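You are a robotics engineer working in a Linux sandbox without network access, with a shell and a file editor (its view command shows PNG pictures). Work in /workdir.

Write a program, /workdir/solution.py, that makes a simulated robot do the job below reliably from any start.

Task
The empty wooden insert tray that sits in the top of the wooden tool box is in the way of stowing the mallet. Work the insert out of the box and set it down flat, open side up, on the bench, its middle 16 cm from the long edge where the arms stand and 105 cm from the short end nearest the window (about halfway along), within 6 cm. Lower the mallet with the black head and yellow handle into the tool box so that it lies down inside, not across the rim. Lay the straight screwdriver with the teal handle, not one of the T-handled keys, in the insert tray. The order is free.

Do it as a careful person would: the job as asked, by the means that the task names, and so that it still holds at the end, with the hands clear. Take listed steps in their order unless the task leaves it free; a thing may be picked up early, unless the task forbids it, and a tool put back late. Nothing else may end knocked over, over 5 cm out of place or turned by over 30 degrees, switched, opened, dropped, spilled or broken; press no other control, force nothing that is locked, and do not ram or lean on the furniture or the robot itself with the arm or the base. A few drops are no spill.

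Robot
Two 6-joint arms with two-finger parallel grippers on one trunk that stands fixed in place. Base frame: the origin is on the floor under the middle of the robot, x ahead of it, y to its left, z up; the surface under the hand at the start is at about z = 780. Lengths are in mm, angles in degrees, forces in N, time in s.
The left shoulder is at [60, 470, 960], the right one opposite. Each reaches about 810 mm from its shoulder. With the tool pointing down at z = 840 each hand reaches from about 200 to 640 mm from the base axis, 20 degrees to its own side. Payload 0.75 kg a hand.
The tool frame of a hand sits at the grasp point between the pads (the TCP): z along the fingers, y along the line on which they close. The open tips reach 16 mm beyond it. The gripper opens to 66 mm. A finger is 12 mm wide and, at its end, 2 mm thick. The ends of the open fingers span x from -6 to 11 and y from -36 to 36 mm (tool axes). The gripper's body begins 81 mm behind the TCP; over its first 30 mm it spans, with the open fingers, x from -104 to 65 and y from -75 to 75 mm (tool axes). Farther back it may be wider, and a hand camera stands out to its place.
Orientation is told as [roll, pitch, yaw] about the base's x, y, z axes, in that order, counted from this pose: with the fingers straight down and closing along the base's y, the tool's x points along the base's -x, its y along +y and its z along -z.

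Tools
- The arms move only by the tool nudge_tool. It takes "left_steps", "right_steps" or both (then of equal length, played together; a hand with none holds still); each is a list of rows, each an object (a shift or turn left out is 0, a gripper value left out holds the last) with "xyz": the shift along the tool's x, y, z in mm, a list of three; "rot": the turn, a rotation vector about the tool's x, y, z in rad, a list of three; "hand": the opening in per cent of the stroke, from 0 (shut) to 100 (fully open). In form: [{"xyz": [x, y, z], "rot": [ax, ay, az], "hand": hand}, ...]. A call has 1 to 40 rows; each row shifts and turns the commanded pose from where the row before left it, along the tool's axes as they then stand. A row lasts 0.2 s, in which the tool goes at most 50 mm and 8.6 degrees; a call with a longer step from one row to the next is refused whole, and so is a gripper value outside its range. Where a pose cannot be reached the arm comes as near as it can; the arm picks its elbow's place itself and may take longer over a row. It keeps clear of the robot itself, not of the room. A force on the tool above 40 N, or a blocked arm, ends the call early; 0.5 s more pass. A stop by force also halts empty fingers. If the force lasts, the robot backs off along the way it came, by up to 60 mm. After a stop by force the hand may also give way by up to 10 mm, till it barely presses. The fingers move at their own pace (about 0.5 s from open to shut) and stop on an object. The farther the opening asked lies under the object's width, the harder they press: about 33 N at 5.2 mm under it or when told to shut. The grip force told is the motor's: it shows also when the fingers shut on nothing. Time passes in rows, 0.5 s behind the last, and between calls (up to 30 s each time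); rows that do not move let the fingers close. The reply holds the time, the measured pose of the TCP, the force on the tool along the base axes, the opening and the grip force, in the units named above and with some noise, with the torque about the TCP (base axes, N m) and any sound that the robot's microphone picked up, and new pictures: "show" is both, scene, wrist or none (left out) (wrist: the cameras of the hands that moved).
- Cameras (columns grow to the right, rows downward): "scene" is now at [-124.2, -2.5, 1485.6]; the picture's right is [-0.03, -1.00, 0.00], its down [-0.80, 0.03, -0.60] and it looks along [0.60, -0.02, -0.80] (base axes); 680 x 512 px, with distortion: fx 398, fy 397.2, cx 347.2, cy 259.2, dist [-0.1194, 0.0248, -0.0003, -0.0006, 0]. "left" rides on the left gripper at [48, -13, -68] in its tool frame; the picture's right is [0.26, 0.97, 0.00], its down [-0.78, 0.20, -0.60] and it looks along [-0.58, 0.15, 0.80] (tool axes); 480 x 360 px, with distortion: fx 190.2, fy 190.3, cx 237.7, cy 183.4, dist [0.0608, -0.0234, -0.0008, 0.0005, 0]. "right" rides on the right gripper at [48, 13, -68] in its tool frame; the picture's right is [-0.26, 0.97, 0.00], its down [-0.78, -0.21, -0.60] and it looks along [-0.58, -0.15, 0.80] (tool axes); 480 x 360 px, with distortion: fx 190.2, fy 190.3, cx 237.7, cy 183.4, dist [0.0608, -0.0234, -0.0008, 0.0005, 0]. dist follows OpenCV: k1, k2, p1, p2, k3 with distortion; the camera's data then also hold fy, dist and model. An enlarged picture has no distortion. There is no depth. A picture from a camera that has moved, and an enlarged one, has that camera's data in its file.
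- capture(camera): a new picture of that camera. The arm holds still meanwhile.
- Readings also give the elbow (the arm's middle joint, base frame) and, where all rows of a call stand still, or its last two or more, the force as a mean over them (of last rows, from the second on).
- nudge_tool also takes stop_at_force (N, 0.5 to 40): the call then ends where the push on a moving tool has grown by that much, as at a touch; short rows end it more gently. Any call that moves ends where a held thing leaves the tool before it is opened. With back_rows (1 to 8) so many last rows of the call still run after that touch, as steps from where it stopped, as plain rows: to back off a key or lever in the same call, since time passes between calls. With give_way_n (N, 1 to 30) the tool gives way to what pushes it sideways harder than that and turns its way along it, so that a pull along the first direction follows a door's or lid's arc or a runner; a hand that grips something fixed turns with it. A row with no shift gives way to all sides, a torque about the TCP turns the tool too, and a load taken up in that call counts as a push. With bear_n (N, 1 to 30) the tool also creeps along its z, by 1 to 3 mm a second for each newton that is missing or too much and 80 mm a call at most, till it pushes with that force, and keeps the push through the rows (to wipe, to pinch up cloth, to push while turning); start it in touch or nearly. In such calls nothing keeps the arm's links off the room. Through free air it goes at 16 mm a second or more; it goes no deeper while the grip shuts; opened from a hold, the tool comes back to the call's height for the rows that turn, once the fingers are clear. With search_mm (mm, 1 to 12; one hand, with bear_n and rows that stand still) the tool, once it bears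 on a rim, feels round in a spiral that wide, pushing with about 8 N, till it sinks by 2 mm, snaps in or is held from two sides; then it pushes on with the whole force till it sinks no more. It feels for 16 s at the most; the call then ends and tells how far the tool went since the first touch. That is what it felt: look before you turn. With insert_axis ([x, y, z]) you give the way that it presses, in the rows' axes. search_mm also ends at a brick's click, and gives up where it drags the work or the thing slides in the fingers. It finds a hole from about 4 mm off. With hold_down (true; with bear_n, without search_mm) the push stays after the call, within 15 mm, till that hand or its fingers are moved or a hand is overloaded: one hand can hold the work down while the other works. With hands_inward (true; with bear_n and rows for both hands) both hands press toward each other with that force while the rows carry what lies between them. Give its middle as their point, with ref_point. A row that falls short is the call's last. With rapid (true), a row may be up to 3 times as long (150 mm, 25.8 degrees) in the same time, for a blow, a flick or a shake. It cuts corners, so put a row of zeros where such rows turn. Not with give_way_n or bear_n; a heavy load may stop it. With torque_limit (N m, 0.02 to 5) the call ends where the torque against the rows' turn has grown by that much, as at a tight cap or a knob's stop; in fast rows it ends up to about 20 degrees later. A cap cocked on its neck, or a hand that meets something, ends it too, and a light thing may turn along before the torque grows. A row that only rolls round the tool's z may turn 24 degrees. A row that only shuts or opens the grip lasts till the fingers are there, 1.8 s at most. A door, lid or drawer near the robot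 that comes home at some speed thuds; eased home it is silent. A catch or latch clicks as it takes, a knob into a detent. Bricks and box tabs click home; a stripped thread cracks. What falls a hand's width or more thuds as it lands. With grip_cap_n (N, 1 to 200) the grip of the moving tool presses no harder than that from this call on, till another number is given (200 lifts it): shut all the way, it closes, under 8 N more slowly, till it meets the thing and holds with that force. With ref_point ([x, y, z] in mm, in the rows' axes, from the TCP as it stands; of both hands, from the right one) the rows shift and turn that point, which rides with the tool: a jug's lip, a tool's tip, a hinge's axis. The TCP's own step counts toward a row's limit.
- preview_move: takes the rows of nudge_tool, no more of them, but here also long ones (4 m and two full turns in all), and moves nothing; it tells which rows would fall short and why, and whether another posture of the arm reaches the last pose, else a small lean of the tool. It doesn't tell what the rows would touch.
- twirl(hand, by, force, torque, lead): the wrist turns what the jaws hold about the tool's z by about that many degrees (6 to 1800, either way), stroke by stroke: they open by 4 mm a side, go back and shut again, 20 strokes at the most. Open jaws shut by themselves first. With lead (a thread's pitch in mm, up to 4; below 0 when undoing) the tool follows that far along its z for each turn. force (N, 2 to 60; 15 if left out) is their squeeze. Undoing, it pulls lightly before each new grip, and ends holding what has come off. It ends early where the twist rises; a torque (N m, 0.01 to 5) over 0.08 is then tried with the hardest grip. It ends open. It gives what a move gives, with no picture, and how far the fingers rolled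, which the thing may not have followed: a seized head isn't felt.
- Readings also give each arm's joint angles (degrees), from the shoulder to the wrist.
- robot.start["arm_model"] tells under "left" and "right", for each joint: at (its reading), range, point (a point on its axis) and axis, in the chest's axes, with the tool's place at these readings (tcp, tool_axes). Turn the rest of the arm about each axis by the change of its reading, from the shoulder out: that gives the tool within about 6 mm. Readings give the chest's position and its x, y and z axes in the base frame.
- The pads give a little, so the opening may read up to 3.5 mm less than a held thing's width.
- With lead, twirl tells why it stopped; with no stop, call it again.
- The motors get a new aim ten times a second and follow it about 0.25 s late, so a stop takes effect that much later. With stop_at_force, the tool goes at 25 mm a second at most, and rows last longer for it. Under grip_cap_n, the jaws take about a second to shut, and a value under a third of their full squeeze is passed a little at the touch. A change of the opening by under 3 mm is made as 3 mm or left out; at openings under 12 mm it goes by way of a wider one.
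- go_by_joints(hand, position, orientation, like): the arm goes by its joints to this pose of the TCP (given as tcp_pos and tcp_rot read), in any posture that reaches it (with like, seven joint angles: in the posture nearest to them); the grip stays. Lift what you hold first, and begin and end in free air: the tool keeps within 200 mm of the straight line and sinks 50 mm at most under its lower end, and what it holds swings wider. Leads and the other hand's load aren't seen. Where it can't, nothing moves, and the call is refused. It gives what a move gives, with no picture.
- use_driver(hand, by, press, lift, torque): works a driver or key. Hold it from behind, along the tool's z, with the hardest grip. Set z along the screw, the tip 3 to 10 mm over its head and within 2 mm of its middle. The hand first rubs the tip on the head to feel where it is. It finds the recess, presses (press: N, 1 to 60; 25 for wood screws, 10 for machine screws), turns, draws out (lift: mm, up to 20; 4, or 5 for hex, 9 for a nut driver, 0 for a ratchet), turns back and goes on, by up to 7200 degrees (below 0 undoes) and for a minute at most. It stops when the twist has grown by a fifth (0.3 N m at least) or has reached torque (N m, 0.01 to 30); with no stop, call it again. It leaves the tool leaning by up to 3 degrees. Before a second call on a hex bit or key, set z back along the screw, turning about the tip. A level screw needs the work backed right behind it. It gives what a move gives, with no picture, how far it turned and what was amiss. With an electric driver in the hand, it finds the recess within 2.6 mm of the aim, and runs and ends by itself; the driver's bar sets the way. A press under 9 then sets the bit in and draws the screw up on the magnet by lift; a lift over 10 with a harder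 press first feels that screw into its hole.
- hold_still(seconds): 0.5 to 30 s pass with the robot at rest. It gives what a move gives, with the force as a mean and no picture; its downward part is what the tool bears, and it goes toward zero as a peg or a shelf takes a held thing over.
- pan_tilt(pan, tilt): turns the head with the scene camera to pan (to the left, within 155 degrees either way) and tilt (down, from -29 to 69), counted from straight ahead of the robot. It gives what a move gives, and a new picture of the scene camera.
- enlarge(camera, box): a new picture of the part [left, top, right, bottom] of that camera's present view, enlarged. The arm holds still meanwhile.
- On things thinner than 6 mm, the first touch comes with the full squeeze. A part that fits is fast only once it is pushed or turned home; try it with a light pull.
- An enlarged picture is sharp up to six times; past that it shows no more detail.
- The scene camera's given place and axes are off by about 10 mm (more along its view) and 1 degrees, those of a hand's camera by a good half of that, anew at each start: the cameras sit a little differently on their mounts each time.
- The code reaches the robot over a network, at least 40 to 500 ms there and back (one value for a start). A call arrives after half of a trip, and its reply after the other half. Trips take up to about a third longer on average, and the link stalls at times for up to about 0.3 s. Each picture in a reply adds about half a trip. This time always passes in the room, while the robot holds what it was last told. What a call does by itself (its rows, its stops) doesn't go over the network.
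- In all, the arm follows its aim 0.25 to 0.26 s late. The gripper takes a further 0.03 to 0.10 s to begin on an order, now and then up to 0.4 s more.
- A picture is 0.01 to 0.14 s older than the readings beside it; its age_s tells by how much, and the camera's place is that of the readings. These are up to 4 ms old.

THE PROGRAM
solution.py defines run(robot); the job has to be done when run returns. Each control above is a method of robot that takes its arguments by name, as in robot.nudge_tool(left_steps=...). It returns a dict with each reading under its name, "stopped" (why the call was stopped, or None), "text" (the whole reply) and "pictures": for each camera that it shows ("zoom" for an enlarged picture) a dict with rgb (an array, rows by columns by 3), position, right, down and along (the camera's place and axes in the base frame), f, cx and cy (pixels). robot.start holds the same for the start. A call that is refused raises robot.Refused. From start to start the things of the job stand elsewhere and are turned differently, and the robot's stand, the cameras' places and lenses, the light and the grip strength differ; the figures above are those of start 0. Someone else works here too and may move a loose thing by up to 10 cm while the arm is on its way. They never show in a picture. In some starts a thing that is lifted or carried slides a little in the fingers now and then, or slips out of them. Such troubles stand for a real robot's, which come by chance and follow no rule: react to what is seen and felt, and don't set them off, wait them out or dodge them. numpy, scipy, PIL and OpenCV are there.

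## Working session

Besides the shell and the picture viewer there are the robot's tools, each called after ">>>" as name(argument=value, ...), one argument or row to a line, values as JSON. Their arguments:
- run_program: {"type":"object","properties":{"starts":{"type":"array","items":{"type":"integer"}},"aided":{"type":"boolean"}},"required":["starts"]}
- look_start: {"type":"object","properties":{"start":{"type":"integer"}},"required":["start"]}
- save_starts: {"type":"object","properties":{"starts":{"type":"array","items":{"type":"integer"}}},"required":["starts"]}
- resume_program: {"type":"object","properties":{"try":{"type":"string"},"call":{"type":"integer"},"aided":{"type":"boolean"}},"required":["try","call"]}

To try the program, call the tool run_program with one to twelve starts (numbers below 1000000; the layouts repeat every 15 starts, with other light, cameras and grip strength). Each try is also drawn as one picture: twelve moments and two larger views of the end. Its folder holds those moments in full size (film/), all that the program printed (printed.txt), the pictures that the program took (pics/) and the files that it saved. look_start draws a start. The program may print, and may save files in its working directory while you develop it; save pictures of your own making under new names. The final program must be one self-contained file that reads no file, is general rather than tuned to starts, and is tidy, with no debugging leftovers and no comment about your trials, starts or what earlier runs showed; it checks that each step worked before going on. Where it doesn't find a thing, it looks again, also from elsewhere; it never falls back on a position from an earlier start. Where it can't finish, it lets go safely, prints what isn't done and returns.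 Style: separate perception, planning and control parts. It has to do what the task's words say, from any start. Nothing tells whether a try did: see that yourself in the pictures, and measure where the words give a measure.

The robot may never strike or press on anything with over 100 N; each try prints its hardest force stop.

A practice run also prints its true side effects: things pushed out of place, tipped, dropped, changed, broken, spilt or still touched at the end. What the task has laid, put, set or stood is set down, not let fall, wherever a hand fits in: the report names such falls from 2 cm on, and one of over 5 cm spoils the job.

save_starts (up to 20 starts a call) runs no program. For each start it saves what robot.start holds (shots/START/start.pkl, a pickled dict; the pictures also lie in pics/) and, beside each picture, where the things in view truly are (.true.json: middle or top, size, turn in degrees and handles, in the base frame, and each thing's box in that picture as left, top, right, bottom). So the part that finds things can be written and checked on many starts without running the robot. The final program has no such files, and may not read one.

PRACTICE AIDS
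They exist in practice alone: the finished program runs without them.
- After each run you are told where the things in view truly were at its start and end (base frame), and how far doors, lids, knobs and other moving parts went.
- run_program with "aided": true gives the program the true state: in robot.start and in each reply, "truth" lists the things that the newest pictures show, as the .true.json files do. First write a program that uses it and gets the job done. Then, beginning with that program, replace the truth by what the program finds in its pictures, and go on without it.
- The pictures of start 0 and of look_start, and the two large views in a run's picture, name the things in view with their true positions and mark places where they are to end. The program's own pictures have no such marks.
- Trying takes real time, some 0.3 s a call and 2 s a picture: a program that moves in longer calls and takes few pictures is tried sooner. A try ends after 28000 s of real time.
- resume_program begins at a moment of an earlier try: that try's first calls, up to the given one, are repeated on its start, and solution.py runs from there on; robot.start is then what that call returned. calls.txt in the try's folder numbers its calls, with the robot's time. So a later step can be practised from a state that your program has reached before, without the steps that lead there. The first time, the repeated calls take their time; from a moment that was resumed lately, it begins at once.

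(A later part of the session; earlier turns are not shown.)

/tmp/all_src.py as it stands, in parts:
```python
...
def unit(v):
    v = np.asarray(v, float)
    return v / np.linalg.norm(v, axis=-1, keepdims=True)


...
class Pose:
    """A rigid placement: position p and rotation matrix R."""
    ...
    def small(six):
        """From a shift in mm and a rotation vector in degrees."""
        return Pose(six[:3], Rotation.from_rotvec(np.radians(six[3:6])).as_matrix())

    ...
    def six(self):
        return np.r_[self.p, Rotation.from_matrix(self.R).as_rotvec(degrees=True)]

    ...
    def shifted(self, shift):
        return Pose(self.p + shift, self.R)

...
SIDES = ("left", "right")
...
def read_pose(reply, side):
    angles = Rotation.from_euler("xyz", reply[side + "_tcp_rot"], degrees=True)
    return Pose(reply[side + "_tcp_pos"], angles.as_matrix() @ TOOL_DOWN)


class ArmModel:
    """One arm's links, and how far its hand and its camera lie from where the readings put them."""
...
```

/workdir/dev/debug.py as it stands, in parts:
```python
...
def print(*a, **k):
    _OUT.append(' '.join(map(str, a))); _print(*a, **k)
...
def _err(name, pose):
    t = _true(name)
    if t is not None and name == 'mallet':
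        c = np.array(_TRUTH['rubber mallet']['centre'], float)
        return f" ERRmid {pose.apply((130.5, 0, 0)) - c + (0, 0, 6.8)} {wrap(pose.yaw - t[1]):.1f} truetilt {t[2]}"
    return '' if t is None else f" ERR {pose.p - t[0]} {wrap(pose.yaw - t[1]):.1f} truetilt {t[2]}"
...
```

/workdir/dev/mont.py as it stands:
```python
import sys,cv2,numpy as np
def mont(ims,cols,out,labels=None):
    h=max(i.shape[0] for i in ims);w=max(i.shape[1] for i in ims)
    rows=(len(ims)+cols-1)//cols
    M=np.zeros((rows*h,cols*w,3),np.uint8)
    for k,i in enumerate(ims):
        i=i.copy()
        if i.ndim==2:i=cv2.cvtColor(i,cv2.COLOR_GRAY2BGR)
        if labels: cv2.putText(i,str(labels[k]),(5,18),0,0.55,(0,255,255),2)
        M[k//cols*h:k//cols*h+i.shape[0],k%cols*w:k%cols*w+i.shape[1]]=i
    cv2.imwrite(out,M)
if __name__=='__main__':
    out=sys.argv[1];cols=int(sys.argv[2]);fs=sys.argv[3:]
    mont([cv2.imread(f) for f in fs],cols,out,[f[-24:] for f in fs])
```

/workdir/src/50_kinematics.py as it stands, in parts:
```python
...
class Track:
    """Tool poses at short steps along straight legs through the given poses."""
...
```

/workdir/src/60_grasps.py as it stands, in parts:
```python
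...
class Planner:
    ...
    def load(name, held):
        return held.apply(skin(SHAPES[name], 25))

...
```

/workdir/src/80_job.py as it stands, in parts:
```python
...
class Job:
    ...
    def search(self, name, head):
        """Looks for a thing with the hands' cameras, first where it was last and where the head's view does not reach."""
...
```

>>> run_program(
  starts=[68,61],
  aided=true,
)

```text
start 68: the program ran to its end; ended at 627 s after 259 calls; force stops 0; side effects: none; picture: runs/019_start68/film.png
truly, at the start (base frame, mm): tool tray middle [390.0, 119.0, 942.0], turned -90.0 degrees; stone workbench top [850.0, 390.0, 780.0], turned -90.0 degrees; rubber mallet middle [706.0, -123.0, 809.0], turned -173.0 degrees; wooden tool box middle [397.0, 30.0, 869.0], turned -90.0 degrees; teal screwdriver middle [575.0, 345.0, 789.0], turned -96.0 degrees; tool tray top [390.0, 119.0, 934.0], turned -90.0 degrees; adjustable spanner middle [309.0, -35.0, 798.0], turned -89.0 degrees; long T-handle hex key middle [374.0, 100.0, 795.0], turned -96.0 degrees; long red screwdriver middle [485.0, -28.0, 800.0], turned -91.0 degrees; 13 mm spanner middle [444.0, 84.0, 794.0], turned -78.0 degrees
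truly, at the end (base frame, mm): tool tray middle [390.0, 382.0, 794.0], turned -90.0 degrees; stone workbench top [850.0, 390.0, 780.0], turned -90.0 degrees; rubber mallet middle [385.0, 30.0, 826.0], turned -87.0 degrees; wooden tool box middle [397.0, 30.0, 869.0], turned -90.0 degrees; teal screwdriver middle [390.0, 380.0, 794.0], turned -135.0 degrees; tool tray top [390.0, 382.0, 786.0], turned -90.0 degrees; spark plug middle [558.0, -509.0, 791.0], turned -78.0 degrees; clutch rotor middle [475.0, 775.0, 840.0], turned to -0.0 degrees (shut 0.0, open 360.0); steel parts tray middle [590.0, -540.0, 791.0], turned -86.0 degrees; spark plug middle [597.0, -518.0, 790.0], turned -107.0 degrees
truly, parts that move: clutch rotor turns from 0 (shut) to 360 (open) degrees: -0 at the start, -0 to -0 on the way, -0 at the end; primer bulb slides from 0 (shut) to 6 (open) mm: -0 at the start, -0 to -0 on the way, -0 at the end; clutch drum turns from 0 (shut) to 360 (open) degrees: 0 at the start, 0 to 0 on the way, 0 at the end; clutch rotor turns from 0 (shut) to 360 (open) degrees: -0 at the start, -0 to -0 on the way, -0 at the end; clutch rotor turns from 0 (shut) to 360 (open) degrees: 0 at the start, 0 to 0 on the way, 0 at the end
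Trying again: the fingers missed the tray.
Trying again: the mallet is not where it was.
Trying again: the mallet is not where it was.
Going on with the screwdriver: the left arm stopped: stopped in row 5 (left hand): the held thing left the tool; the commanded pose is now the measured one.
Trying again: the screwdriver has slipped out.
Not done: the screwdriver does not lie in the tray.

start 61: the program ran to its end; ended at 364 s after 156 calls; force stops 0; side effects: none; picture: runs/019_start61/film.png
truly, at the start (base frame, mm): tool tray middle [390.0, 69.0, 942.0], turned -90.0 degrees; stone workbench top [850.0, 340.0, 780.0], turned -90.0 degrees; rubber mallet middle [711.0, -275.0, 809.0], turned -140.0 degrees; wooden tool box middle [397.0, -20.0, 869.0], turned -90.0 degrees; teal screwdriver middle [588.0, 289.0, 789.0], turned 91.0 degrees; tool tray top [390.0, 69.0, 934.0], turned -90.0 degrees; adjustable spanner middle [309.0, -85.0, 798.0], turned -89.0 degrees; long T-handle hex key middle [374.0, 50.0, 795.0], turned -96.0 degrees; 13 mm spanner middle [444.0, 34.0, 794.0], turned -78.0 degrees; long red screwdriver middle [485.0, -78.0, 800.0], turned -91.0 degrees
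truly, at the end (base frame, mm): tool tray middle [392.0, 320.0, 794.0], turned -91.0 degrees; stone workbench top [850.0, 340.0, 780.0], turned -90.0 degrees; rubber mallet middle [396.0, -20.0, 826.0], turned -91.0 degrees; wooden tool box middle [397.0, -20.0, 869.0], turned -90.0 degrees; teal screwdriver middle [394.0, 316.0, 795.0], turned 45.0 degrees; tool tray top [392.0, 320.0, 786.0], turned -91.0 degrees; primer bulb middle [445.0, 787.0, 873.0], slid to -0.0 (shut 0.0, open 6.0); clutch rotor middle [475.0, 725.0, 840.0], turned to -0.0 degrees (shut 0.0, open 360.0); stripped engine middle [501.0, 747.0, 844.0], turned -90.0 degrees; choke lever middle [487.0, 821.0, 893.0], turned to 0.0 degrees (shut 0.0, open 60.0); spark plug middle [558.0, -559.0, 791.0], turned -78.0 degrees
truly, parts that move: clutch rotor turns from 0 (shut) to 360 (open) degrees: -0 at the start, -0 to -0 on the way, -0 at the end; primer bulb slides from 0 (shut) to 6 (open) mm: -0 at the start, -0 to -0 on the way, -0 at the end; choke lever turns from 0 (shut) to 60 (open) degrees: 0 at the start, 0 to 0 on the way, 0 at the end; clutch drum turns from 0 (shut) to 360 (open) degrees: 0 at the start, 0 to 0 on the way, 0 at the end; clutch rotor turns from 0 (shut) to 360 (open) degrees: -0 at the start, -0 to -0 on the way, -0 at the end; clutch rotor turns from 0 (shut) to 360 (open) degrees: 0 at the start, 0 to 0 on the way, 0 at the end
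Done.
```

```bash
cd /workdir && cut -c1-170 runs/019_start68/dbg.txt | grep -v "move[0-9] . \[ 300. " | grep -v "^\[[0-9]*\] hand" | sed -n '5,400p' | sed 's/truetilt/tt/; s/(right hand): changed l//; s/(left hand): changed li//' | awk '!/locate (tray|screwdriver) True/ || NR<25 || NR>125'
```

```text
[13] locate box True [387.5 38.3 780. ] 0.5 ERR [-2.5 8.3 0. ] 0.5 tt 0
[13] locate tray True [386.3 127. 928. ] 0.3 ERR [-3.7 8. 0. ] 0.3 tt 0
[14] locate mallet True [ 587.4 -127. 809. ] 7.2 ERRmid [10.6 12.4 -0. ] 0.2 tt 0
[15] locate screwdriver False
[16] locate screwdriver False
[17] locate screwdriver False
[17] viewpoint l 149
[17] viewpoint r 66
[19] move1 l [523.7 345.7 980. ] x105 t0>-180 off [-2.8 -2.8 -5.1] 1.1 lead [ 3.9 0.1 -0.4] F [-21. 6. -6.] w 66.0
[20] locate screwdriver True [576.8 394.5 789. ] -95.3 ERR [-2.7 7.2 0. ] 0.7 tt 0
[20] pick l tray_pulls 0.70 [384.9 32. 953.1] x-180 t35>-180
[20] pick r tray_pulls 0.60 [384.9 32. 953.1] x-180 t35>-180
[21] move1 l [ 300.1 519.9 1150.1] x180 t0>-180 off [ 2.8 2.9 -0.8] 0.8 lead [-4.1 -1.3 10.3] F [ 1. 0. -10.] w 66.0
[23] move1 r [353.3 31.9 998.1] x-180 t35>-180 off [-1.8 2.9 -4.3] 1.8 lead [ 0.7 3.4 -2.3] F [ -7. -24. -5.] w 66.0
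[24] locate tray True [385.4 127.3 928. ] 0.5 ERR [-4.6 8.3 -0. ] 0.5 tt 0
[27] move1 r [363.5 32.1 982.6] x-180 t35>-180 off [ 0.6 -0.7 -0. ] 0.4 lead [ 1.2 -1.5 15.2] F [ 9. 26. 2.] w 40.0
[29] STOP row 4 
[31] feel 12.1 r [384.1 32.3 953.1] x-180 t35>-180 off [-2. 1.2 13.3] 1.3 lead [ 4. -1.4 -23.3] F [-1. -2. 3.] w 40.0
[32] move1 r [352.6 32. 998.1] x-180 t35>-180 off [ 2.8 -0.9 -0.7] 0.3 lead [1.5 0.4 3.1] F [ 1. 1. -8.] w 40.0
Trying again: the fingers missed the tray.
[33] move2 r [ 300.1 -520.1 1150.1] x180 t0>-180 off [ 1.4 -5.2 -11.6] 2.0 lead [2.3 4.4 1.7] F [ -9. 4. -11.] w 40.0
[34] locate tray True [386.3 127.1 928. ] 0.3 ERR [-3.7 8.1 -0. ] 0.3 tt 0
[35] locate mallet True [ 587.8 -127. 808.4] 7.2 ERRmid [11.1 12.4 -0.7] 0.2 tt 0
[36] locate screwdriver True [570.2 396.6 789. ] -94.9 ERR [-9.3 9.3 0. ] 1.1 tt 0
[36] pick l tray_pulls 0.70 [384.8 32. 953.1] x-180 t35>-180
[36] pick r tray_pulls 0.63 [384.8 32. 953.1] x-180 t35>-180
[39] move1 r [353.3 31.9 998.1] x-180 t35>-180 off [-2.8 0.5 -3.1] 0.9 lead [ 4.5 -2.1 -1.5] F [ 8. 26. 3.] w 66.0
[43] move1 r [364.2 32.2 982.6] x-180 t35>-180 off [-0.2 0.3 -3.2] 0.3 lead [ 3.6 -1.1 -14.1] F [ 6. 17. 4.] w 40.0
[45] feel 1.8 r [384.9 32.4 953.1] x-180 t35>-180 off [-1.3 0.4 1.2] 0.2 lead [ 5.8 -0.9 -24.4] F [-6. -9. 3.] w 39.8
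[46] touch [385.9 35.2 953.7] F [ 1. 6. 10.]
[47] jaws 0 -> 5.5 F [-3. -4. 7.] grip 32.8 dz -4.5
[49] feel -0.2 r [388.3 -25.5 955.7] x-179 t36>-178 off [-1.2 -0.3 -2.4] 0.5 lead [ 7.3 -1.4 -1.7] F [ 7. 22. 3.] w 5.5
[51] move1 r [354.8 -27. 997.8] x-179 t36>-178 off [ 4.6 -1.8 -3. ] 0.6 lead [2.5 5.8 7.9] F [ 0. -2. -9.] w 26.7
[52] move2 r [ 300.1 -520.1 1150.1] x180 t0>-180 off [ -0.5 -4.9 -10.8] 1.4 lead [5.1 8.9 7.4] F [ -8. 2. -11.] w 26.7
[54] locate mallet True [ 588.4 -127. 807.7] 7.1 ERRmid [11.8 12.2 -1.3] 0.1 tt 0
[55] pick l tray_picks 0.16 [390. 164.4 951. ] x-180 t0>-180
[57] move1 l [ 390. 164.4 1006. ] x-180 t0>-180 off [-3.7 -0.6 -6.7] 1.3 lead [ 4.1 -3.2 4.2] F [-15. 14. -6.] w 66.0
[60] move1 l [389.7 164.4 987. ] x-180 t0>-180 off [-2.4 0.4 -0.1] 0.9 lead [ 1.8 1.6 -1.5] F [ 2. -3. 7.] w 40.0
[62] feel 1.9 l [389.7 164.4 951. ] x-180 t0>-180 off [ 0.4 -0.6 2. ] 0.3 lead [ 0.9 1.9 -3.2] F [ 4. -5. 12.] w 39.8
[63] touch [390.3 163.6 952.8] F [ 8. -6. 16.]
[64] jaws 0 -> 5.5 F [ 2. -3. 12.] grip 33.0 dz 0.5
[65] move1 l [ 389.7 164.4 1009. ] x-180 t0>-180 off [ 2.3 -0. -13.1] 1.2 lead [ 1.4 0.1 28.1] F [ 0. 1. -12.] w 5.5
[66] held tray [ 1.4 -0.3 -1.1 -0. 0.6 -0. ] tilt 1.5 ERR [-3.5 8.2 0.5] 0.0 tt 2
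[67] move3 l [392.6 484.5 864.2] x-179 t1>-179 off [-5.4 -0. 8.8] 1.6 lead [0.8 1.3 2.6] F [3. 1. 4.] w 5.5
[68] held tray [-3.9 3.7 -6.4 1.2 0.7 -0.2] tilt 0.7 ERR [-5.8 9.9 -1.1] 0.6 tt 1
[69] move1 l [395.8 481.5 868.7] x-179 t2>138 off [ 0.4 0.1 -0.7] 0.1 lead [7.7 1.6 8.8] F [-15. 0. -0.] w 5.5
[71] STOP row 12 (left hand): changed l
[71] feel -1.6 l [395.8 481.5 808.7] x-179 t2>138 off [-1.5 -0.9 -1.5] 0.2 lead [-1.2 2.1 4. ] F [-2. 0. 3.] w 5.5
[73] move1 l [395.8 481.5 868.7] x-179 t2>138 off [6. 0.9 0.2] 0.5 lead [ 3.1 1.7 15.3] F [ -2. -1. -10.] w 26.7
[75] move1 l [ 300.1 519.9 1150.1] x180 t0>-180 off [3.9 3.6 1.3] 0.6 lead [-6.2 -2.5 11.5] F [ -0. -1. -10.] w 26.7
[77] locate mallet True [ 584.9 -128.6 807.7] 7.5 ERRmid [ 8.1 11.3 -1.3] 0.5 tt 0
[78] pick r mallet_pulls 1.19 [ 645.2 -122.3 804.5] x14 t44>-107 (4s)
[81] move2 r [ 630.8 -168.8 854.8] x14 t44>-107 off [-2.8 3.3 -4.9] 1.3 lead [ 5. -0.4 14.3] F [29. 11. -5.] w 65.5
[82] byhand mallet False [ 4.2 -11.2 -3.6] [5.9 2. 1.3] [ 584.9 -128.6 807.7] 7.5 ERRmid [ 8.1 11.3 -1.3] 0.5 tt 0
Trying again: the mallet is not where it was.
[83] move2 r [ 300.1 -520.1 1150.1] x180 t0>-180 off [ 2.8 -10.8 -4.2] 2.1 lead [ 0.6 11.1 7.6] F [11. -2. 8.] w 65.5
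[85] locate mallet True [ 582.8 -128.1 809. ] 7.3 ERRmid [ 6. 11.5 -0. ] 0.3 tt 0
[86] pick r mallet_pulls 1.17 [ 643.1 -122. 805.8] x14 t44>-107 (3s)
[89] move2 r [ 628.6 -168.4 856.1] x14 t44>-107 off [-1.6 2.5 -4.6] 0.7 lead [ 4.8 -0.7 13.8] F [28. 11. -4.] w 65.5
[90] byhand mallet True [ 4.3 -10.2 3.7] [ 1.5 -3.7 2.8] [ 578.3 -143.7 809. ] 4.5 ERRmid [ 2.2 -10.5 -0. ] -2.5 tt 0
[92] move1 r [ 630.3 -164. 831.7] x11 t44>-110 off [-0.6 0.9 -0.2] 0.1 lead [ 0.5 -3.5 -14.2] F [7. 3. 4.] w 43.7
[94] feel 0.1 r [ 638.9 -140.6 805.8] x11 t44>-110 off [-0.6 0.4 0.3] 0.2 lead [ 2.3 0.4 -10.1] F [-21. -10. 6.] w 43.7
[95] touch [ 640.7 -139.1 806. ] F [-21. -11. 10.]
[96] jaws 0 -> 26.0 F [-22. -7. 7.] grip 32.8 dz 3.5
[101] feel -0.9 r [ 639.1 -280.7 808. ] x10 t45>-110 off [ 0.8 -0.8 0.8] 0.5 lead [ 8.2 -11.3 6.5] F [12. 6. -1.] w 24.4
[103] move1 r [ 622.4 -327.9 858.2] x9 t45>-111 off [ -1.2 -1.6 -10.1] 0.6 lead [ 5.7 -1.9 17.6] F [20. 2. -7.] w 45.3
[104] move2 r [ 300.1 -520.1 1150.1] x180 t0>-180 off [ 0.2 -12.3 -3.1] 0.6 lead [ 3.9 10.9 12.8] F [12. -2. 10.] w 45.3
[106] locate mallet True [ 579.1 -275.3 809.6] 13.2 ERRmid [-5.1 10.5 0.6] 1.2 tt 0
[107] pick r mallet_pulls 0.18 [ 640.9 -261.6 800.4] x17 t25>176 (2s)
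[110] move3 r [ 611.1 -259.5 863.7] x17 t25>176 off [-0.9 1.4 -5. ] 0.4 lead [ 8. -0.6 18.5] F [20. 12. -4.] w 66.0
[111] byhand mallet True [ 4.3 -10.2 -6.7] [ 0. -7.7 1.3] [ 584.3 -282.9 809. ] 13.1 ERRmid [ 0.3 2.6 -0. ] 1.1 tt 0
[113] move1 r [ 630.8 -268.2 832.4] x17 t25>176 off [-0.7 1. 0.4] 0.3 lead [ 4.5 -1.8 -4.9] F [-4. -0. 4.] w 43.9
[115] feel 2.4 r [ 646.1 -269.4 799.8] x17 t25>176 off [1.8 3.4 3.3] 0.5 lead [ 5.6 -4. -3.8] F [-16. -7. 4.] w 43.9
[116] touch [ 649.7 -265.2 800.4] F [-9. -3. 8.]
[117] jaws 0 -> 20.5 F [-14. -4. 6.] grip 33.0 dz -7.3
[120] feel -0.7 r [ 483.4 -280.1 800.8] x16 t26>177 off [-0.2 -6.1 -3.4] 1.0 lead [ 6.1 4.6 17.4] F [ 14. 8. -10.] w 20.2
[122] move1 r [ 452.9 -283.6 860.4] x16 t26>175 off [1.9 0.2 1. ] 0.4 lead [ 5.2 3.3 13.7] F [12. 8. -5.] w 45.3
[123] move2 r [ 300.1 -520.1 1150.1] x180 t0>-180 off [ 0.3 -10.6 -7.3] 1.2 lead [ 6.3 15.4 22.3] F [ 1. -1. -10.] w 45.3
[125] locate mallet True [ 421.3 -303.8 809.6] 12.4 ERRmid [-3.4 9. 0.6] 0.4 tt 0
[126] pick r mallet_picks 0.45 [ 478.3 -291.4 798.9] x-168 t10>-168 (3s)
[129] move2 r [ 466.4 -294. 867.9] x-168 t10>-168 off [-0.9 2. -5.2] 0.6 lead [ 7. 2.8 16.4] F [18. 8. -3.] w 66.0
[130] byhand mallet False [ 4.3 -10.2 -7.3] [ 0. -7.7 1.3] [ 421.3 -303.8 809.6] 12.4 ERRmid [-3.4 9. 0.6] 0.4 tt 0
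Trying again: the mallet is not where it was.
[131] move2 r [ 300.1 -520.1 1150.1] x180 t0>-180 off [ 2.2 -9.4 -5.8] 1.7 lead [ 6.5 13.6 22.7] F [ 0. 1. -9.] w 66.0
[133] locate mallet True [ 421.2 -303.9 809.6] 12.4 ERRmid [-3.5 9.1 0.6] 0.4 tt 0
[134] pick r mallet_picks 0.45 [ 478.2 -291.3 798.9] x-168 t10>-168 (3s)
[137] move2 r [ 466.3 -294. 867.9] x-168 t10>-168 off [-1.1 2.7 -5.4] 0.7 lead [ 7. 0.8 17. ] F [17. 8. -3.] w 66.0
[138] byhand mallet True [ 4.3 -10.2 2.5] [-0.3 2.9 1.3] [ 429.5 -317.4 809. ] 11.9 ERRmid [ 5.1 -5.5 -0. ] -0.1 tt 0
[140] move1 r [ 480.5 -306.6 833.8] x-168 t10>-168 off [-0.3 1.5 2.5] 0.6 lead [ 5.6 -0.7 3.6] F [6. 2. 3.] w 62.1
[142] STOP row 4 
[147] feel 3.7 r [ 486.6 -305.3 798.3] x-168 t10>-168 off [2. 1.8 4. ] 0.7 lead [ -6.2 -7.4 -24.4] F [ 1. 2. 21.] w 61.9
[148] touch [ 487.4 -303.8 802.7] F [ 6. 5. 10.]
[149] jaws 0 -> 19.1 F [ 9. -2. 14.] grip 33.1 dz -1.9
[151] move1 r [ 486.6 -305.3 838.3] x-168 t10>-168 off [-2.2 3. 0.2] 0.5 lead [13.3 3.4 9.4] F [ -1. 0. -15.] w 19.1
[153] held mallet [62.8 0. -7.1] d [ 0.6 -1.2 -0.7] hand [ 2.1 10.3 0.2 0. 1.9 0. ] tilt 3.6 ERRmid [-1.8 6.8 -3.4] -0.1 tt 2
[154] move3 r [ 388. -30.7 1026.8] x-89 t32>-90 off [-4.3 -9.8 5.3] 1.9 lead [ 13.9 13.5 -12. ] F [-14. -13. -12.] w 19.1
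[156] held mallet [64.1 -0.5 -8.2] d [-1.3 0.3 -0.3] hand [-6.6 -2.1 -5.3 0.2 -3.4 0.7] tilt 21.7 ERRmid [ 1.1 13.7 -0.9] -3.1 tt 28
[157] move1 r [ 388.5 -29. 1026.2] x-89 t32>-88 off [1.2 0.2 0.4] 0.4 lead [ 12.2 12.7 -12.8] F [-15. -16. -11.] w 19.1
[159] STOP row 25 (right hand): changed
[162] feel 1.5 r [388.5 -28.6 852.4] x-89 t14>-86 off [2.2 2.9 1.5] 0.4 lead [ 8.3 9.4 -20.4] F [-12. -17. -3.] w 19.1
[164] move1 r [388.5 -28.6 852.4] x-89 t14>-86 off [-2.1 -0.7 -4.4] 0.8 lead [11. 10. 2.1] F [ 10. 14. -12.] w 19.1
[167] STOP row 3 
[169] STOP row 7 
[172] STOP row 3 
[174] feel 5.6 r [388.5 -28.5 807.4] x-89 t9>-84 off [-2.2 2.1 5.6] 0.6 lead [ 13.5 -3.5 -48.2] F [-18. -18. 7.] w 18.9
[176] move1 r [ 388.5 -29. 1026.2] x-89 t32>-88 off [ -8.2 -16.1 -6.9] 0.7 lead [ 20.2 11.8 -21.9] F [-2. -1. -8.] w 44.9
[177] byhand mallet True [-0.1 1.4 4.7] [-3.6 -1. 1.3] [388.1 -75. 829.6] 93.6 ERRmid [-5. 25.1 6.3] 0.6 tt 3
[178] move1 r [ 300.1 -520.1 1150.1] x180 t0>-180 off [ 11.4 -8.7 -27.2] 1.6 lead [10.4 19.7 -7. ] F [-10. 2. -11.] w 44.9
[180] locate mallet False [388.2 -75. 829.6] 93.6 ERRmid [-5. 25.2 6.3] 0.6 tt 3
[181] locate mallet False [388.2 -75. 829.6] 93.6 ERRmid [-5. 25.2 6.3] 0.6 tt 3
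[182] locate screwdriver True [570.2 396.5 789. ] -94.9 ERR [-9.3 9.2 0. ] 1.1 tt 0
[182] pick l driver_picks 0.13 [569.9 393.5 797. ] x-95 t0>-180
[186] move2 l [569.9 393.5 857. ] x-95 t0>-180 off [-1.7 1.2 -3. ] 0.6 lead [ 4.8 1.7 27.1] F [ -1. -0. -10.] w 65.5
[187] locate screwdriver True [573.6 399.4 789. ] -95.5 ERR [-5.8 12.1 0. ] 0.5 tt 0
[190] move1 l [573.3 396.4 833. ] x-95 t0>-180 off [-0.5 -0.2 -1. ] 0.2 lead [3.5 4.1 2.9] F [-21. 2. 3.] w 45.5
[192] feel 1.6 l [573.3 396.4 797. ] x-95 t0>-180 off [-1.8 1.9 1.6] 0.7 lead [-1. 2.7 -1.7] F [-6. 2. 8.] w 46.0
[193] touch [571.8 398.3 798.5] F [ 0. 0. 10.]
[194] jaws 0 -> 16.1 F [ 6. -0. 12.] grip 33.1 dz 0.4
[195] move1 l [573.3 396.4 837. ] x-95 t0>-180 off [ 3. -0.6 -8.4] 0.1 lead [ 7.7 1.7 29.5] F [ -3. 0. -11.] w 16.1
[196] locate tray True [388.5 386.3 780. ] 0.0 ERR [-7.5 8.3 0. ] 0.0 tt 0
[197] held screwdriver [ 1.8 -0.3 9.5] d [0. 0.4 0. ] hand [ 0.8 -0.2 1.1 0. 0.3 -0.2] tilt 0.1 ERR [-4.7 11.3 -4. ] -0.1 tt 1
[198] STOP row 5 (left hand): the held thing left the tool; the commanded pose is now the measured one
Going on with the screwdriver: the left arm stopped: stopped in row 5 (left hand): the held thing left the tool; the commanded pose is now the measured one.
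[200] move1 l [530.2 403.5 954.6] x-112 t0>-139 off [ 0.6 -0.3 -6.5] 0.4 lead [ 2. 0.4 16.7] F [-1. 0. -9.] w 38.0
Trying again: the screwdriver has slipped out.
[201] move1 l [ 300.1 519.9 1150.1] x180 t0>-180 off [-0.3 1.6 3.9] 0.8 lead [-0.6 -0.9 7.3] F [ 2. -0. -9.] w 38.0
[202] locate tray True [389. 386.6 780. ] 0.3 ERR [-7. 8.6 0. ] 0.3 tt 0
[203] locate mallet False [388.1 -74.8 829.6] 93.6 ERRmid [-5. 25.1 6.3] 0.6 tt 3
[204] locate mallet False [388.1 -74.8 829.6] 93.6 ERRmid [-5. 25.1 6.3] 0.6 tt 3
[205] locate screwdriver False
[206] locate screwdriver False
[207] locate screwdriver False
[207] viewpoint l 212
[207] viewpoint r 83
[209] move1 l [523.7 345.7 980. ] x105 t0>-180 off [ 1.2 0.9 -0.7] 0.7 lead [ 2.8 -2.5 -5. ] F [-23. 7. -7.] w 66.0
[210] locate screwdriver True [576.3 389.7 789. ] -104.2 ERR [-7.7 8.7 1. ] 0.8 tt 154
[210] pick l driver_picks 0.06 [575.5 386.8 797. ] x-104 t0>-180
[212] move1 l [575.5 386.8 857. ] x-104 t0>-180 off [-2.3 -3.3 -1.5] 0.7 lead [ 2.2 2. -4.6] F [-23. 5. 2.] w 66.0
[213] locate screwdriver True [578.4 390.8 789. ] -104.4 ERR [-5.6 9.8 1. ] 0.6 tt 154
[215] move1 l [577.7 387.9 833. ] x-104 t0>-180 off [-2.5 1. -0.3] 0.4 lead [ -2.9 1.8 -10.1] F [ 6. -2. 7.] w 46.0
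[217] feel 1.2 l [577.7 387.9 797. ] x-104 t0>-180 off [-0.3 0.2 1.1] 0.4 lead [-3.6 1.8 -9.8] F [ 5. -2. 8.] w 46.0
[218] touch [577.5 388.1 798. ] F [ 5. -1. 9.]
[219] jaws 0 -> 16.1 F [-2. 1. 10.] grip 33.0 dz 0.4
[220] move1 l [577.7 387.9 837. ] x-104 t0>-180 off [ 1.9 0.3 -9.2] 0.2 lead [ 5.8 -0.8 22.6] F [-4. 1. -9.] w 16.1
[221] locate tray True [388.8 386.2 780. ] 0.1 ERR [-7.2 8.2 0. ] 0.1 tt 0
[222] held screwdriver [ 3.7 -0.3 11.6] d [-0. 1. -0.1] hand [-0.4 -0.2 -1.1 0. 0.8 -0.4] tilt 0.1 ERR [-5.1 10.8 -2.4] -0.2 tt 146
[223] move2 l [415.7 413.5 856.6] x-135 t1>46 off [-2. 0.7 4.7] 0.7 lead [ 0.4 -0.1 6.8] F [18. -2. -5.] w 15.9
[224] locate tray True [388.6 386.8 780. ] 0.6 ERR [-7.4 8.8 0. ] 0.6 tt 0
[225] held screwdriver [ 4.9 -0.2 11. ] d [0. 0.1 0.1] hand [ 0.5 -0.1 0.7 0. 2.2 -0.9] tilt 1.2 ERR [-5.4 10.4 -2.5] 0.8 tt 145
[227] move1 l [414.5 413.4 856. ] x-134 t1>43 off [ 3.7 -0.6 1.3] 0.6 lead [ 2. 1. -2.7] F [-16. 2. 0.] w 15.9
[229] feel -2.5 l [414.5 413.4 806. ] x-134 t1>43 off [ 2.1 1.2 -2.6] 0.4 lead [ -6.9 1. -11. ] F [ 2. -1. 17.] w 15.9
[231] move1 l [414.5 413.4 856. ] x-134 t1>43 off [-2.7 1.5 -9.9] 0.8 lead [ 5.3 -0.3 11.4] F [ -2. -0. -11.] w 38.0
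[232] locate screwdriver True [415.5 416.4 795. ] -134.7 ERR [-4.5 6.3 1. ] 0.3 tt 154
[233] move2 l [ 300.1 519.9 1150.1] x180 t0>-180 off [-0.6 0.2 1.6] 0.6 lead [0.4 0.4 7.1] F [ 1. -0. -10.] w 38.0
[234] locate tray True [383.9 391. 780. ] 0.4 ERR [-6.1 9. 0. ] 0.4 tt 0
[235] locate mallet False [387.8 -30.8 817.5] 92.8 ERRmid [-1. 18.6 -4.8] -0.2 tt 3
[236] locate mallet False [387.8 -30.8 817.5] 92.8 ERRmid [-1. 18.6 -4.8] -0.2 tt 3
[237] locate screwdriver False [415.5 416.4 795. ] -134.7 ERR [-4.5 6.3 1. ] 0.3 tt 154
[238] locate screwdriver False [415.5 416.4 795. ] -134.7 ERR [-4.5 6.3 1. ] 0.3 tt 154
[239] locate screwdriver False [415.5 416.4 795. ] -134.7 ERR [-4.5 6.3 1. ] 0.3 tt 154
[240] locate screwdriver False [415.5 416.4 795. ] -134.7 ERR [-4.5 6.3 1. ] 0.3 tt 154
[240] viewpoint l 151
[240] viewpoint r 69
[242] move1 l [460.1 469.9 980. ] x120 t0>-180 off [-3.1 2. -0.5] 1.2 lead [ 7.1 -2.3 -3. ] F [-16. 0. -4.] w 66.0
[243] locate screwdriver False [415.5 416.4 795. ] -134.7 ERR [-4.5 6.3 1. ] 0.3 tt 154
[243] viewpoint l 31
[243] viewpoint r 48
[244] move1 l [ 300.1 519.9 1150.1] x180 t0>-180 off [ 1.9 1. -2.9] 0.9 lead [ 0.6 -2.3 7.5] F [ 2. -0. -10.] w 66.0
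[246] move1 r [ 523.7 -345.9 980. ] x-25 t0>-180 off [-2.2 16.5 19.3] 1.1 lead [ 10.7 7.1 -33.7] F [-19. -5. -7.] w 65.8
[247] locate screwdriver False [415.5 416.4 795. ] -134.7 ERR [-4.5 6.3 1. ] 0.3 tt 154
[247] viewpoint l 28
[247] viewpoint r 23
[248] move1 r [ 300.1 -520.1 1150.1] x180 t0>-180 off [ -0.6 -18. -23.5] 1.1 lead [ 7.9 23.8 -1.1] F [ 0. 1. -9.] w 65.8
[250] move1 l [319.9 319.9 980. ] x-72 t20>150 off [ 1.3 -0.4 -2.5] 0.6 lead [-1.3 -0.3 -5.4] F [0. 2. 7.] w 66.0
[251] locate screwdriver False [415.5 416.4 795. ] -134.7 ERR [-4.5 6.3 1. ] 0.3 tt 154
[251] viewpoint l 10
[251] viewpoint r 23
[252] move1 l [ 300.1 519.9 1150.1] x180 t0>-180 off [-1.7 -1.8 0.7] 0.8 lead [5.7 1. 2.1] F [-11. -3. -13.] w 66.0
[254] move1 r [ 460.1 -470.1 980. ] x120 t0>-180 off [ 2.7 15.6 10.7] 1.1 lead [ 8.1 8.6 -21.9] F [-15. -1. -5.] w 65.8
[255] locate screwdriver False [415.5 416.4 795. ] -134.7 ERR [-4.5 6.3 1. ] 0.3 tt 154
[255] viewpoint l 9
[255] viewpoint r 12
[257] move1 r [ 260.1 -123.7 1060. ] x-180 t0>-180 off [-13.5 -12. 10.1] 0.8 lead [ 19.1 22.8 -32.1] F [ -8. -13. -8.] w 65.8
[258] locate screwdriver False [415.5 416.4 795. ] -134.7 ERR [-4.5 6.3 1. ] 0.3 tt 154
[259] move1 r [ 300.1 -520.1 1150.1] x180 t0>-180 off [ 7.9 -1.2 -20.4] 0.8 lead [12.6 19.7 -9.1] F [-10. 2. -12.] w 65.8
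Not done: the screwdriver does not lie in the tray.
```

```bash
cd /workdir && cat > /tmp/q.py <<'E'
import sys;sys.path.insert(0,'/workdir/dev')
from lib import *
L=pickle.load(open('runs/019_start68/log.pkl','rb'))
print(L['log'][28][2]['text'][:900]);print()
print(L['log'][45][2]['text'][:700]);print()
for i in list(range(25,32))+list(range(41,47))+list(range(157,175)):
    c,k,rep=L['log'][i];rows=k.get('right_steps',[])
    p=read_pose(rep,'right');d=np.sum([s.get('xyz',[0,0,0]) for s in rows],axis=0);r=np.sum([s.get('rot',[0,0,0]) for s in rows],axis=0)
    print(i+1,len(rows),'cmd',p.R@d,np.degrees(p.R@r),{a:b for a,b in k.items() if a in('stop_at_force','bear_n')},'->',p,np.round(rep['right_force']),(rep['stopped'] or '')[:18],rep['time'])
E
python /tmp/q.py
```

```text
time: 65.3
left_tcp_pos: [304.3, 515.5, 1151.6]
left_tcp_rot: [-2.2, -1.6, -3.8]
left_force: [-0.4, -0.4, -1.2]
left_torque: [0.15, -0.22, 0.08]
left_gripper_width: 66.0
left_grasp_force: 0.0
left_joint angles: [-12.6, -19.0, 0.0, 92.0, 2.6, 106.2, -15.7]
left_elbow: [18.9, 461.0, 1263.1]
right_tcp_pos: [371.2, 39.3, 962.6]
right_tcp_rot: [2.0, -37.8, 2.0]
right_force: [6.1, 14.8, 0.3]
right_torque: [0.29, 0.06, 0.2]
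right_gripper_width: 40.0
right_grasp_force: 0.1
right_joint angles: [69.2, 38.9, 0.0, 57.9, -36.2, 68.8, 75.5]
right_elbow: [143.0, -250.9, 1156.1]
right joints allow a turn about the tool's z of: [100.0, -250.0]
chest position: [0.1, -0.1, 960.1]
chest axes: [[1.0, 0.0, 0.0], [0.0, 1.0, 0.0], [0.0, 0.0, 1.0]]
head pan, tilt: [0.0, 50.0]
stopped in row 4 (right hand): the force on the tool changed by as much as was asked; the commanded pose now lies on the row's line, as fa

time: 103.1
left_tcp_pos: [303.9, 515.7, 1151.5]
left_tcp_rot: [-2.3, -1.5, -3.7]
left_force: [-0.1, 0.6, -0.1]
left_mean force: [-0.32, -0.34, -0.43]
left_torque: [0.04, 0.01, 0.04]
left_gripper_width: 66.0
left_grasp_force: 0.1
left_joint angles: [-12.7, -19.0, 0.0, 92.0, 2.7, 106.3, -15.7]
left_elbow: [20.1, 460.9, 1262.9]
right_tcp_pos: [380.6, 44.0, 957.6]
right_tcp_rot: [3.6, -38.0, 0.7]
right_force: [0.8, 5.7, 10.5]
right_mean force: [0.04, 5.15, 9.64]
right_torque: [0.1, 0.23, -0.07]
right_gripper_width: 39.8
right_grasp_force: 0.1
right_joint angles: [68.4, 40.4, 0.0, 56.3, -36.0, 67.5, 75.8]
right_elbow: [148.0, -247.0, 1150.0]
right joints allow a turn about the tool's z of: [100.

26 1 cmd [10.8 -6.2  9.4] [ 1.7 -0.3  3.1] {} -> [358.3, 39.9, 981.3] [178.2, 37.9, -178.1] [ 9. 26.  3.]  60.2
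27 1 cmd [2.9 0.1 2.7] [ 0.7 -0.   0.1] {} -> [361.8, 39.3, 984.0] [177.1, 37.9, -178.3] [ 9. 26.  2.]  61.4
28 6 cmd [  4.6   0.6 -28.3] [-2.   0.7 -0.1] {} -> [365.6, 39.4, 979.2] [176.9, 38.1, -178.4] [0. 6. 6.]  63.5
29 6 cmd [ 17.4   3.7 -18.6] [ 0.6 -0.2 -0.4] {'stop_at_force': 12.0} -> [371.2, 39.3, 962.6] [178.0, 37.8, -178.0] [ 6. 15.  0.] stopped in row 4 ( 65.3
30 2 cmd [ 7.5  2.8 -0.9] [ 1.  -0.3 -0.1] {} -> [376.0, 40.0, 967.0] [177.0, 38.1, -178.6] [ -5. -13.  -2.]  66.7
31 2 cmd [ 3.2 -0.4 -8.7] [-0.4  0.2 -0.1] {} -> [379.8, 41.4, 967.8] [175.7, 38.3, -179.3] [-1. -2.  3.]  68.0
32 4 cmd [-29.2  -0.3  57.6] [ 1.3 -0.6 -0.2] {} -> [353.1, 39.0, 998.9] [177.4, 38.1, -178.7] [ 1.  1. -8.]  69.9
42 2 cmd [ 11.8   6.9 -25.1] [-0.1  1.3 -0.6] {} -> [359.9, 42.0, 990.2] [177.0, 37.5, -179.3] [ -9. -23.  -4.]  95.9
43 1 cmd [-2.1 -4.6 -0.7] [-0.5  0.4  0.3] {} -> [358.8, 41.2, 983.3] [177.5, 36.9, -178.5] [ 6. 17.  4.]  97.1
44 4 cmd [  5.1   0.5 -16.1] [-0.9  0.3 -0. ] {} -> [362.7, 40.3, 976.1] [177.5, 36.7, -178.8] [-5. -7.  1.]  98.8
45 6 cmd [ 17.    1.3 -19.1] [ 0.1 -0.4  0.1] {'stop_at_force': 12.0} -> [378.3, 41.5, 958.2] [177.5, 37.3, -178.5] [-6. -9.  3.]  100.9
46 6 cmd [0. 0. 0.] [0. 0. 0.] {'bear_n': 4.0} -> [380.6, 44.0, 957.6] [176.4, 38.0, -179.3] [ 1.  6. 10.]  103.1
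47 2 cmd [0. 0. 0.] [0. 0. 0.] {} -> [382.5, 43.1, 958.2] [176.9, 38.4, -178.5] [-3. -4.  7.]  105.0
158 4 cmd [ -2.5  -2.6 -15.2] [-1.6  0.8 -0. ] {} -> [388.0, -32.4, 1012.3] [-179.7, 32.9, -86.3] [4. 2. 2.]  404.8
159 34 cmd [   4.1   -4.5 -158. ] [-16.9  -1.6   0.1] {'stop_at_force': 12.0} -> [386.0, -31.5, 895.7] [179.4, 20.1, -86.4] [-7. -8. -6.] stopped in row 25  410.7
160 2 cmd [ 0.3  0.2 -7.9] [-0.8 -0.1 -0.1] {} -> [386.5, -31.7, 894.3] [179.7, 19.6, -86.8] [ -8. -10.  -2.]  412.0
161 2 cmd [ 0.3  0.3 -7.8] [-0.7 -0.1  0. ] {} -> [385.9, -31.1, 885.9] [179.9, 18.6, -86.6] [-12. -15.  -3.]  413.7
162 8 cmd [  3.1   1.4 -36.5] [-3.  -0.5  0. ] {'stop_at_force': 12.0} -> [388.7, -28.1, 848.4] [180.0, 15.6, -86.6] [-12. -17.  -3.]  416.3
163 1 cmd [-3.8 -4.6 11.3] [ 0.3 -0.5  0.1] {} -> [384.8, -32.1, 842.3] [179.4, 14.7, -86.8] [14. 18. -8.]  417.5
164 1 cmd [1.9 1.4 5.2] [ 0.7 -0.5  0.1] {} -> [384.4, -31.7, 842.5] [179.6, 14.8, -86.1] [ 10.  14. -12.]  418.6
165 5 cmd [  1.8   1.5 -21.2] [-1.6  0.6 -0.1] {} -> [389.0, -28.9, 844.7] [-179.6, 15.2, -86.1] [-15. -18.  -5.]  420.7
166 2 cmd [-0.3 -0.3 -8.1] [-0.9  0.1 -0.1] {} -> [390.1, -29.1, 836.5] [-179.5, 14.2, -86.3] [-6. -9. -2.]  422.1
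167 9 cmd [ -2.    0.  -41.8] [-3.7  0.6 -0.1] {'stop_at_force': 12.0} -> [389.8, -29.2, 831.7] [-179.5, 13.9, -86.3] [-3. -3. -4.] stopped in row 3 ( 423.7
168 2 cmd [-0.2  0.1 -7.4] [-0.8  0.1 -0. ] {} -> [389.3, -29.3, 827.1] [-179.7, 12.6, -86.4] [-14. -19.  -4.]  425.1
169 7 cmd [ -1.5  -0.9 -32.3] [-2.1  0.5 -0.1] {'stop_at_force': 12.0} -> [387.4, -23.6, 811.5] [-179.8, 12.1, -86.6] [11. 13.  4.] stopped in row 7 ( 427.6
170 5 cmd [ -4.  -10.8 -14.2] [-2.2  1.   0.1] {} -> [386.2, -24.3, 811.0] [-179.6, 12.1, -85.5] [ 9. 14.  6.]  429.5
171 3 cmd [ 0.7 -5.6 -8.1] [-1.4  0.5 -0.9] {} -> [383.1, -29.3, 807.6] [179.8, 10.9, -85.9] [-8. -5.  7.]  431.0
172 3 cmd [ 7.9  4.  -6.5] [ 0.5 -0.6 -0.7] {'stop_at_force': 12.0} -> [384.1, -28.7, 807.6] [179.8, 10.9, -86.3] [12. 14.  5.] stopped in row 3 ( 432.6
173 2 cmd [ 3.2 -1.1 -4.7] [-0.2  0.  -0.3] {} -> [384.1, -28.8, 807.6] [179.8, 11.0, -86.3] [-4. -3.  5.]  433.9
174 2 cmd [ 2.7 -1.7 -5.7] [-0.5  0.1 -0.3] {} -> [384.3, -28.8, 807.5] [179.8, 11.0, -86.3] [-18. -18.   7.]  435.2
175 2 cmd [0. 0. 0.] [0. 0. 0.] {} -> [385.9, -27.9, 807.6] [180.0, 11.1, -86.2] [-15. -14.   6.]  436.8
```

```bash
cd /workdir && cat > /tmp/q.py <<'E'
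import sys;sys.path.insert(0,'/workdir/dev')
from lib import *
L=pickle.load(open('runs/019_start68/log.pkl','rb'))
print(L['log'][28][2]['stopped']);print([l for l in L['log'][45][2]['text'].split('\n') if not l.startswith(('left_','right_','chest','head','time'))]);print([k for k in L['log'][45][2].keys()])
E
python /tmp/q.py; grep -n "feel\|STOP\|touch\|again" runs/019_start61/dbg.txt | cut -c1-150 | head -50
```

```text
stopped in row 4 (right hand): the force on the tool changed by as much as was asked; the commanded pose now lies on the row's line, as far along as the tool got
["right joints allow a turn about the tool's z of: [100.0, -250.0]"]
['stopped', 'text', 'time', 'left_tcp_pos', 'left_tcp_rot', 'left_force', 'left_mean force', 'left_torque', 'left_gripper_width', 'left_grasp_force', 'left_joint angles', 'left_elbow', 'right_tcp_pos', 'right_tcp_rot', 'right_force', 'right_mean force', 'right_torque', 'right_gripper_width', 'right_grasp_force', 'right_joint angles', 'right_elbow', "right joints allow a turn about the tool's z of", 'chest position', 'chest axes', 'head pan, tilt', 'truth', 'pictures']
18:[23] feel 3.0 r [384.7 -25.6 953.2] x180 t30>180 off [-2. -0.6 2.3] 0.2 lead [ 2.6 -2. -10.4] F [-4. -3. 8.] w 40.0
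19:[24] touch [383.7 -25.8 955.4] F [-2. 1. 11.]
21:[27] feel 0.3 r [384.9 -85.7 955.7] x-180 t30>-180 off [-0.4 0.3 -1.8] 0.3 lead [ 3.3 -4.6 8.5] F [ 8. 18. 2.] w 5.5
32:[40] feel 1.5 l [386.4 105.9 952.3] x180 t10>180 off [-1.2 -0.2 1.2] 0.2 lead [ 1.9 0.6 -6.8] F [ 2. -4. 8.] w 40.0
33:[41] touch [385.6 105.7 952.7] F [-1. 0. 7.]
40:[50] feel -5.3 l [392.4 421.6 810.2] x-178 t13>180 off [ 0. -1.1 -5.3] 0.5 lead [-0.3 1.4 -2.6] F [4. 0. 4.] w 5.5
55:[69] STOP row 6 (right hand): changed l
56:[72] feel 1.0 r [ 581.4 -318.7 797.3] x40 t8>-140 off [0.9 0.2 1.1] 0.3 lead [ -9.2 -2.9 -21.1] F [ 4. -0. 7.] w 43.7
57:[73] touch [ 582.6 -318.5 798.2] F [ 3. 0. 10.]
59:[77] feel -0.6 r [ 465.8 -347.8 799.4] x40 t8>-143 off [-0.9 0.8 -2. ] 0.2 lead [-5.6 -2.3 -0.9] F [18. 4. -7.] w 19.1
69:[92] feel 1.3 r [ 470.2 -344.8 797.7] x-141 t5>-141 off [ 0.8 -1.5 1.2] 0.3 lead [ -4.4 -3. -11.6] F [-7. -2. 10.] w 62.1
70:[93] touch [ 471.2 -346.3 798.8] F [-4. -2. 12.]
77:[104] STOP row 28 (right hand): changed
78:[109] STOP row 3 (right hand): changed l
79:[109] feel -4.8 r [385.7 -93.2 854.3] x-90 t9>-78 off [-2.1 -1.1 -4.8] 0.5 lead [ -7.2 -1.5 -13.8] F [ 5. 6. -0.] w 19.1
81:[113] STOP row 4 (right hand): changed l
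82:[115] STOP row 6 (right hand): changed l
83:[117] feel 4.9 r [385.7 -93. 809.3] x-90 t4>-65 off [1.2 0.8 4.9] 0.4 lead [-16. -8.3 -40.1] F [ 4. 3. 12.] w 19.1
96:[132] STOP row 6 (left hand): changed li
97:[135] STOP row 2 (left hand): changed li
98:[137] feel 5.7 l [587.7 258.9 797. ] x-89 t20>91 off [2.5 0.1 5.9] 0.7 lead [-12.3 1.6 -32.5] F [-13. 4. 8.] w 45.3
99:[138] touch [590.3 258.9 802.9] F [-17. 5. 10.]
109:[148] STOP row 12 (left hand): changed l
110:[148] feel -0.4 l [364.5 295.9 804.9] x-136 t21>45 off [ 3.6 -3.3 -0.2] 0.4 lead [-10.5 -0.1 -16.2] F [ 5. -1. 3.] w 15.9
```

```bash
cd /workdir && cat > dev/t40.py <<'E'
from lib import *
import re
def chain(L,side,mode,bear):
    M=ArmModel(L['start'],side);aim=read_pose(L['start'],side);last=aim;out=[]
    for i,(c,k,rep) in enumerate(L['log']):
        if side+'_tcp_pos' not in rep: continue
        read=read_pose(rep,side);rows=k.get(side+'_steps')
        if rows:
            P=[aim]
            for s in rows: P.append(P[-1]@Pose.small(np.r_[s.get('xyz',[0,0,0]),np.degrees(s.get('rot',[0,0,0]))]))
            st=rep['stopped']
            if st and 'measured' in st: aim=read
            elif st:
                n=int(re.search(r'row (\d+)',st).group(1))
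                T=Track(P[:n+1],0.5,0.2);j=np.argmin(np.linalg.norm(T.p-(aim.p+read.p-last.p),axis=1))
                T2=Track(P[n-1:n+1],0.5,0.2);j2=np.argmin(np.linalg.norm(T2.p-read.p,axis=1))
                d=unit(P[n].p-P[n-1].p);along=P[n].p+d*((aim.p+read.p-last.p-P[n].p)@d);along2=P[n].p+d*((read.p-P[n].p)@d)
                aim={'old':Pose(aim.p+read.p-last.p,aim.R@last.R.T@read.R),'proj':Pose(T.p[j],T.R[j]),'rowR':Pose(along,P[n].R),'rowR0':Pose(along,P[n-1].R),'abs':Pose(along2,P[n].R),'meas':Pose(along2,read.R)}[mode]
            elif 'bear_n' in k: aim={'shift':aim.shifted(read.p-last.p),'meas':read,'keep':aim}[bear]
            else: aim=P[-1]
            if np.linalg.norm(read.p-last.p)>200 and not st: out.append((i+1,read.p,aim.p-read.p,Pose(R=aim.R@read.R.T).six()[3:]))
        last=read
    return out
if __name__=='__main__':
  runs=['019_start68','019_start61','018_start46']
  for mode in ('old','proj','rowR','rowR0','abs','meas'):
    for bear in ('shift','meas'):
        e=[];
        for r in runs:
            L=pickle.load(open(f'runs/{r}/log.pkl','rb'))
            for side in SIDES: o=chain(L,side,mode,bear)[-4:];e.append((np.mean([np.linalg.norm(x[3]) for x in o]),np.mean([np.linalg.norm(x[2]) for x in o])))
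        print(mode,bear,np.array(e)[:,0],np.array(e)[:,1])
  L=pickle.load(open('runs/019_start68/log.pkl','rb'))
  for x in chain(L,'right','rowR','shift'): print(*x)
E
python dev/t40.py
```

```text
old shift [1.  6.6 1.6 1.8 1.5 2.6] [ 6.9 32.7  7.7 11.1  6.4 18. ]
old meas [1.1 1.9 1.2 1.6 1.4 1.6] [ 7.1 11.5  8.5  7.7  9.9 14.8]
proj shift [1.  4.3 2.  1.3 1.4 2.1] [ 6.9 30.7  8.  12.3  7.5 15.9]
proj meas [1.1 2.  1.1 1.6 1.5 1.8] [ 7.1  9.   8.7  8.9 10.3 15.5]
rowR shift [1.  6.  2.5 1.4 1.5 1.9] [ 6.9 29.6 10.5 12.2  7.4 13. ]
rowR meas [1.1 3.9 1.1 1.6 1.5 1.5] [ 7.1 16.5  8.7  8.2 10.3 15.1]
rowR0 shift [1.  5.2 2.3 1.3 1.4 2. ] [ 6.9 29.3  9.2 13.1  7.6 13.9]
rowR0 meas [1.1 2.9 1.1 1.6 1.5 1.5] [ 7.1  9.5  8.7  9.4 10.3 14.1]
abs shift [1.  6.  2.5 1.4 1.5 1.9] [ 6.9 33.7 17.  10.9  8.6 10.9]
abs meas [1.1 3.9 1.1 1.6 1.5 1.5] [ 7.1 20.7  8.4  9.3 10.  10.2]
meas shift [1.  1.3 1.  1.4 1.2 1.2] [ 6.9 11.   7.5  7.5  7.4  7.1]
meas meas [1.1 1.3 1.2 1.6 1.5 1.3] [ 7.1 11.   8.5  9.2 10.2  9.7]
6 [ 299.4 -524.6 1157.1] [1.7 1.4 3. ] [-1.4  0.1 -0.4]
23 [349.   41.  989.4] [ 0.7  3.4 -2.3] [-0.1 -0.3 -0.1]
33 [ 299.2 -517.4 1139.9] [ 5.5  2.7 -4.7] [-1.8  0.3 -0.4]
38 [ 347.8   46.6 1010. ] [  7.2   3.9 -14.8] [-0.5 -0.3 -0.2]
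52 [ 294.3 -516.2 1143.8] [8.2 7.1 1.1] [-1.3  0.4 -0.4]
80 [ 624.5 -150.7  864.3] [ 7.6  6.8 -7.1] [-0.6 -0.1  0.4]
83 [ 298.7 -519.7 1149.5] [3.7 9.1 1.2] [-1.4  0.2  0.2]
88 [ 625.7 -149.2  868.9] [ 8.6  5.7 -7.3] [-0.4 -0.3 -0.5]
104 [ 296.  -522.2 1143.5] [6.9 8.9 6.3] [-1.4 -0.3 -0.1]
109 [ 607.  -239.   868.7] [13.7  5.3 -0.9] [-0.4 -0.6 -0.1]
123 [ 296.1 -520.5 1150.1] [ 9.2 13.1 15.9] [-1.5 -1.1 -0.8]
128 [ 461.4 -273.6  882.7] [14.5  9.6  3.2] [-0.6 -0.2 -0.1]
131 [ 298.  -519.3 1151.6] [ 9.4 11.2 16.3] [-1.7 -0.8 -0.5]
136 [ 461.9 -273.1  882.4] [14.2  8.4  3.6] [-0.6 -0.  -0.1]
154 [ 383.5  -40.  1034.6] [19.1 14.2 -4.5] [ 0.8  0.1 -0.3]
176 [ 378.3  -47.5 1013.8] [ 25.6  12.5 -19.5] [-3.  -0.1 -2.8]
178 [ 311.6 -530.2 1118.2] [ 7.7 23.9  3.6] [-5.6  1.5 -3.3]
246 [ 521.6 -330.7  994.6] [ 14.1   6.  -20.9] [-4.9  1.  -2.2]
248 [ 300.2 -540.2 1121.4] [ 4.9 28.4  9.2] [-6.   0.  -3.2]
254 [ 463.5 -456.6  985.5] [10.3  8.2 -8.1] [-5.   0.9 -2.6]
257 [ 247.3 -137.8 1064.9] [ 22.6  25.7 -31.9] [-4.7  1.5 -2.2]
259 [ 306.7 -520.3 1123. ] [ 9.9 24.   1.2] [-5.2  1.2 -2.8]
```

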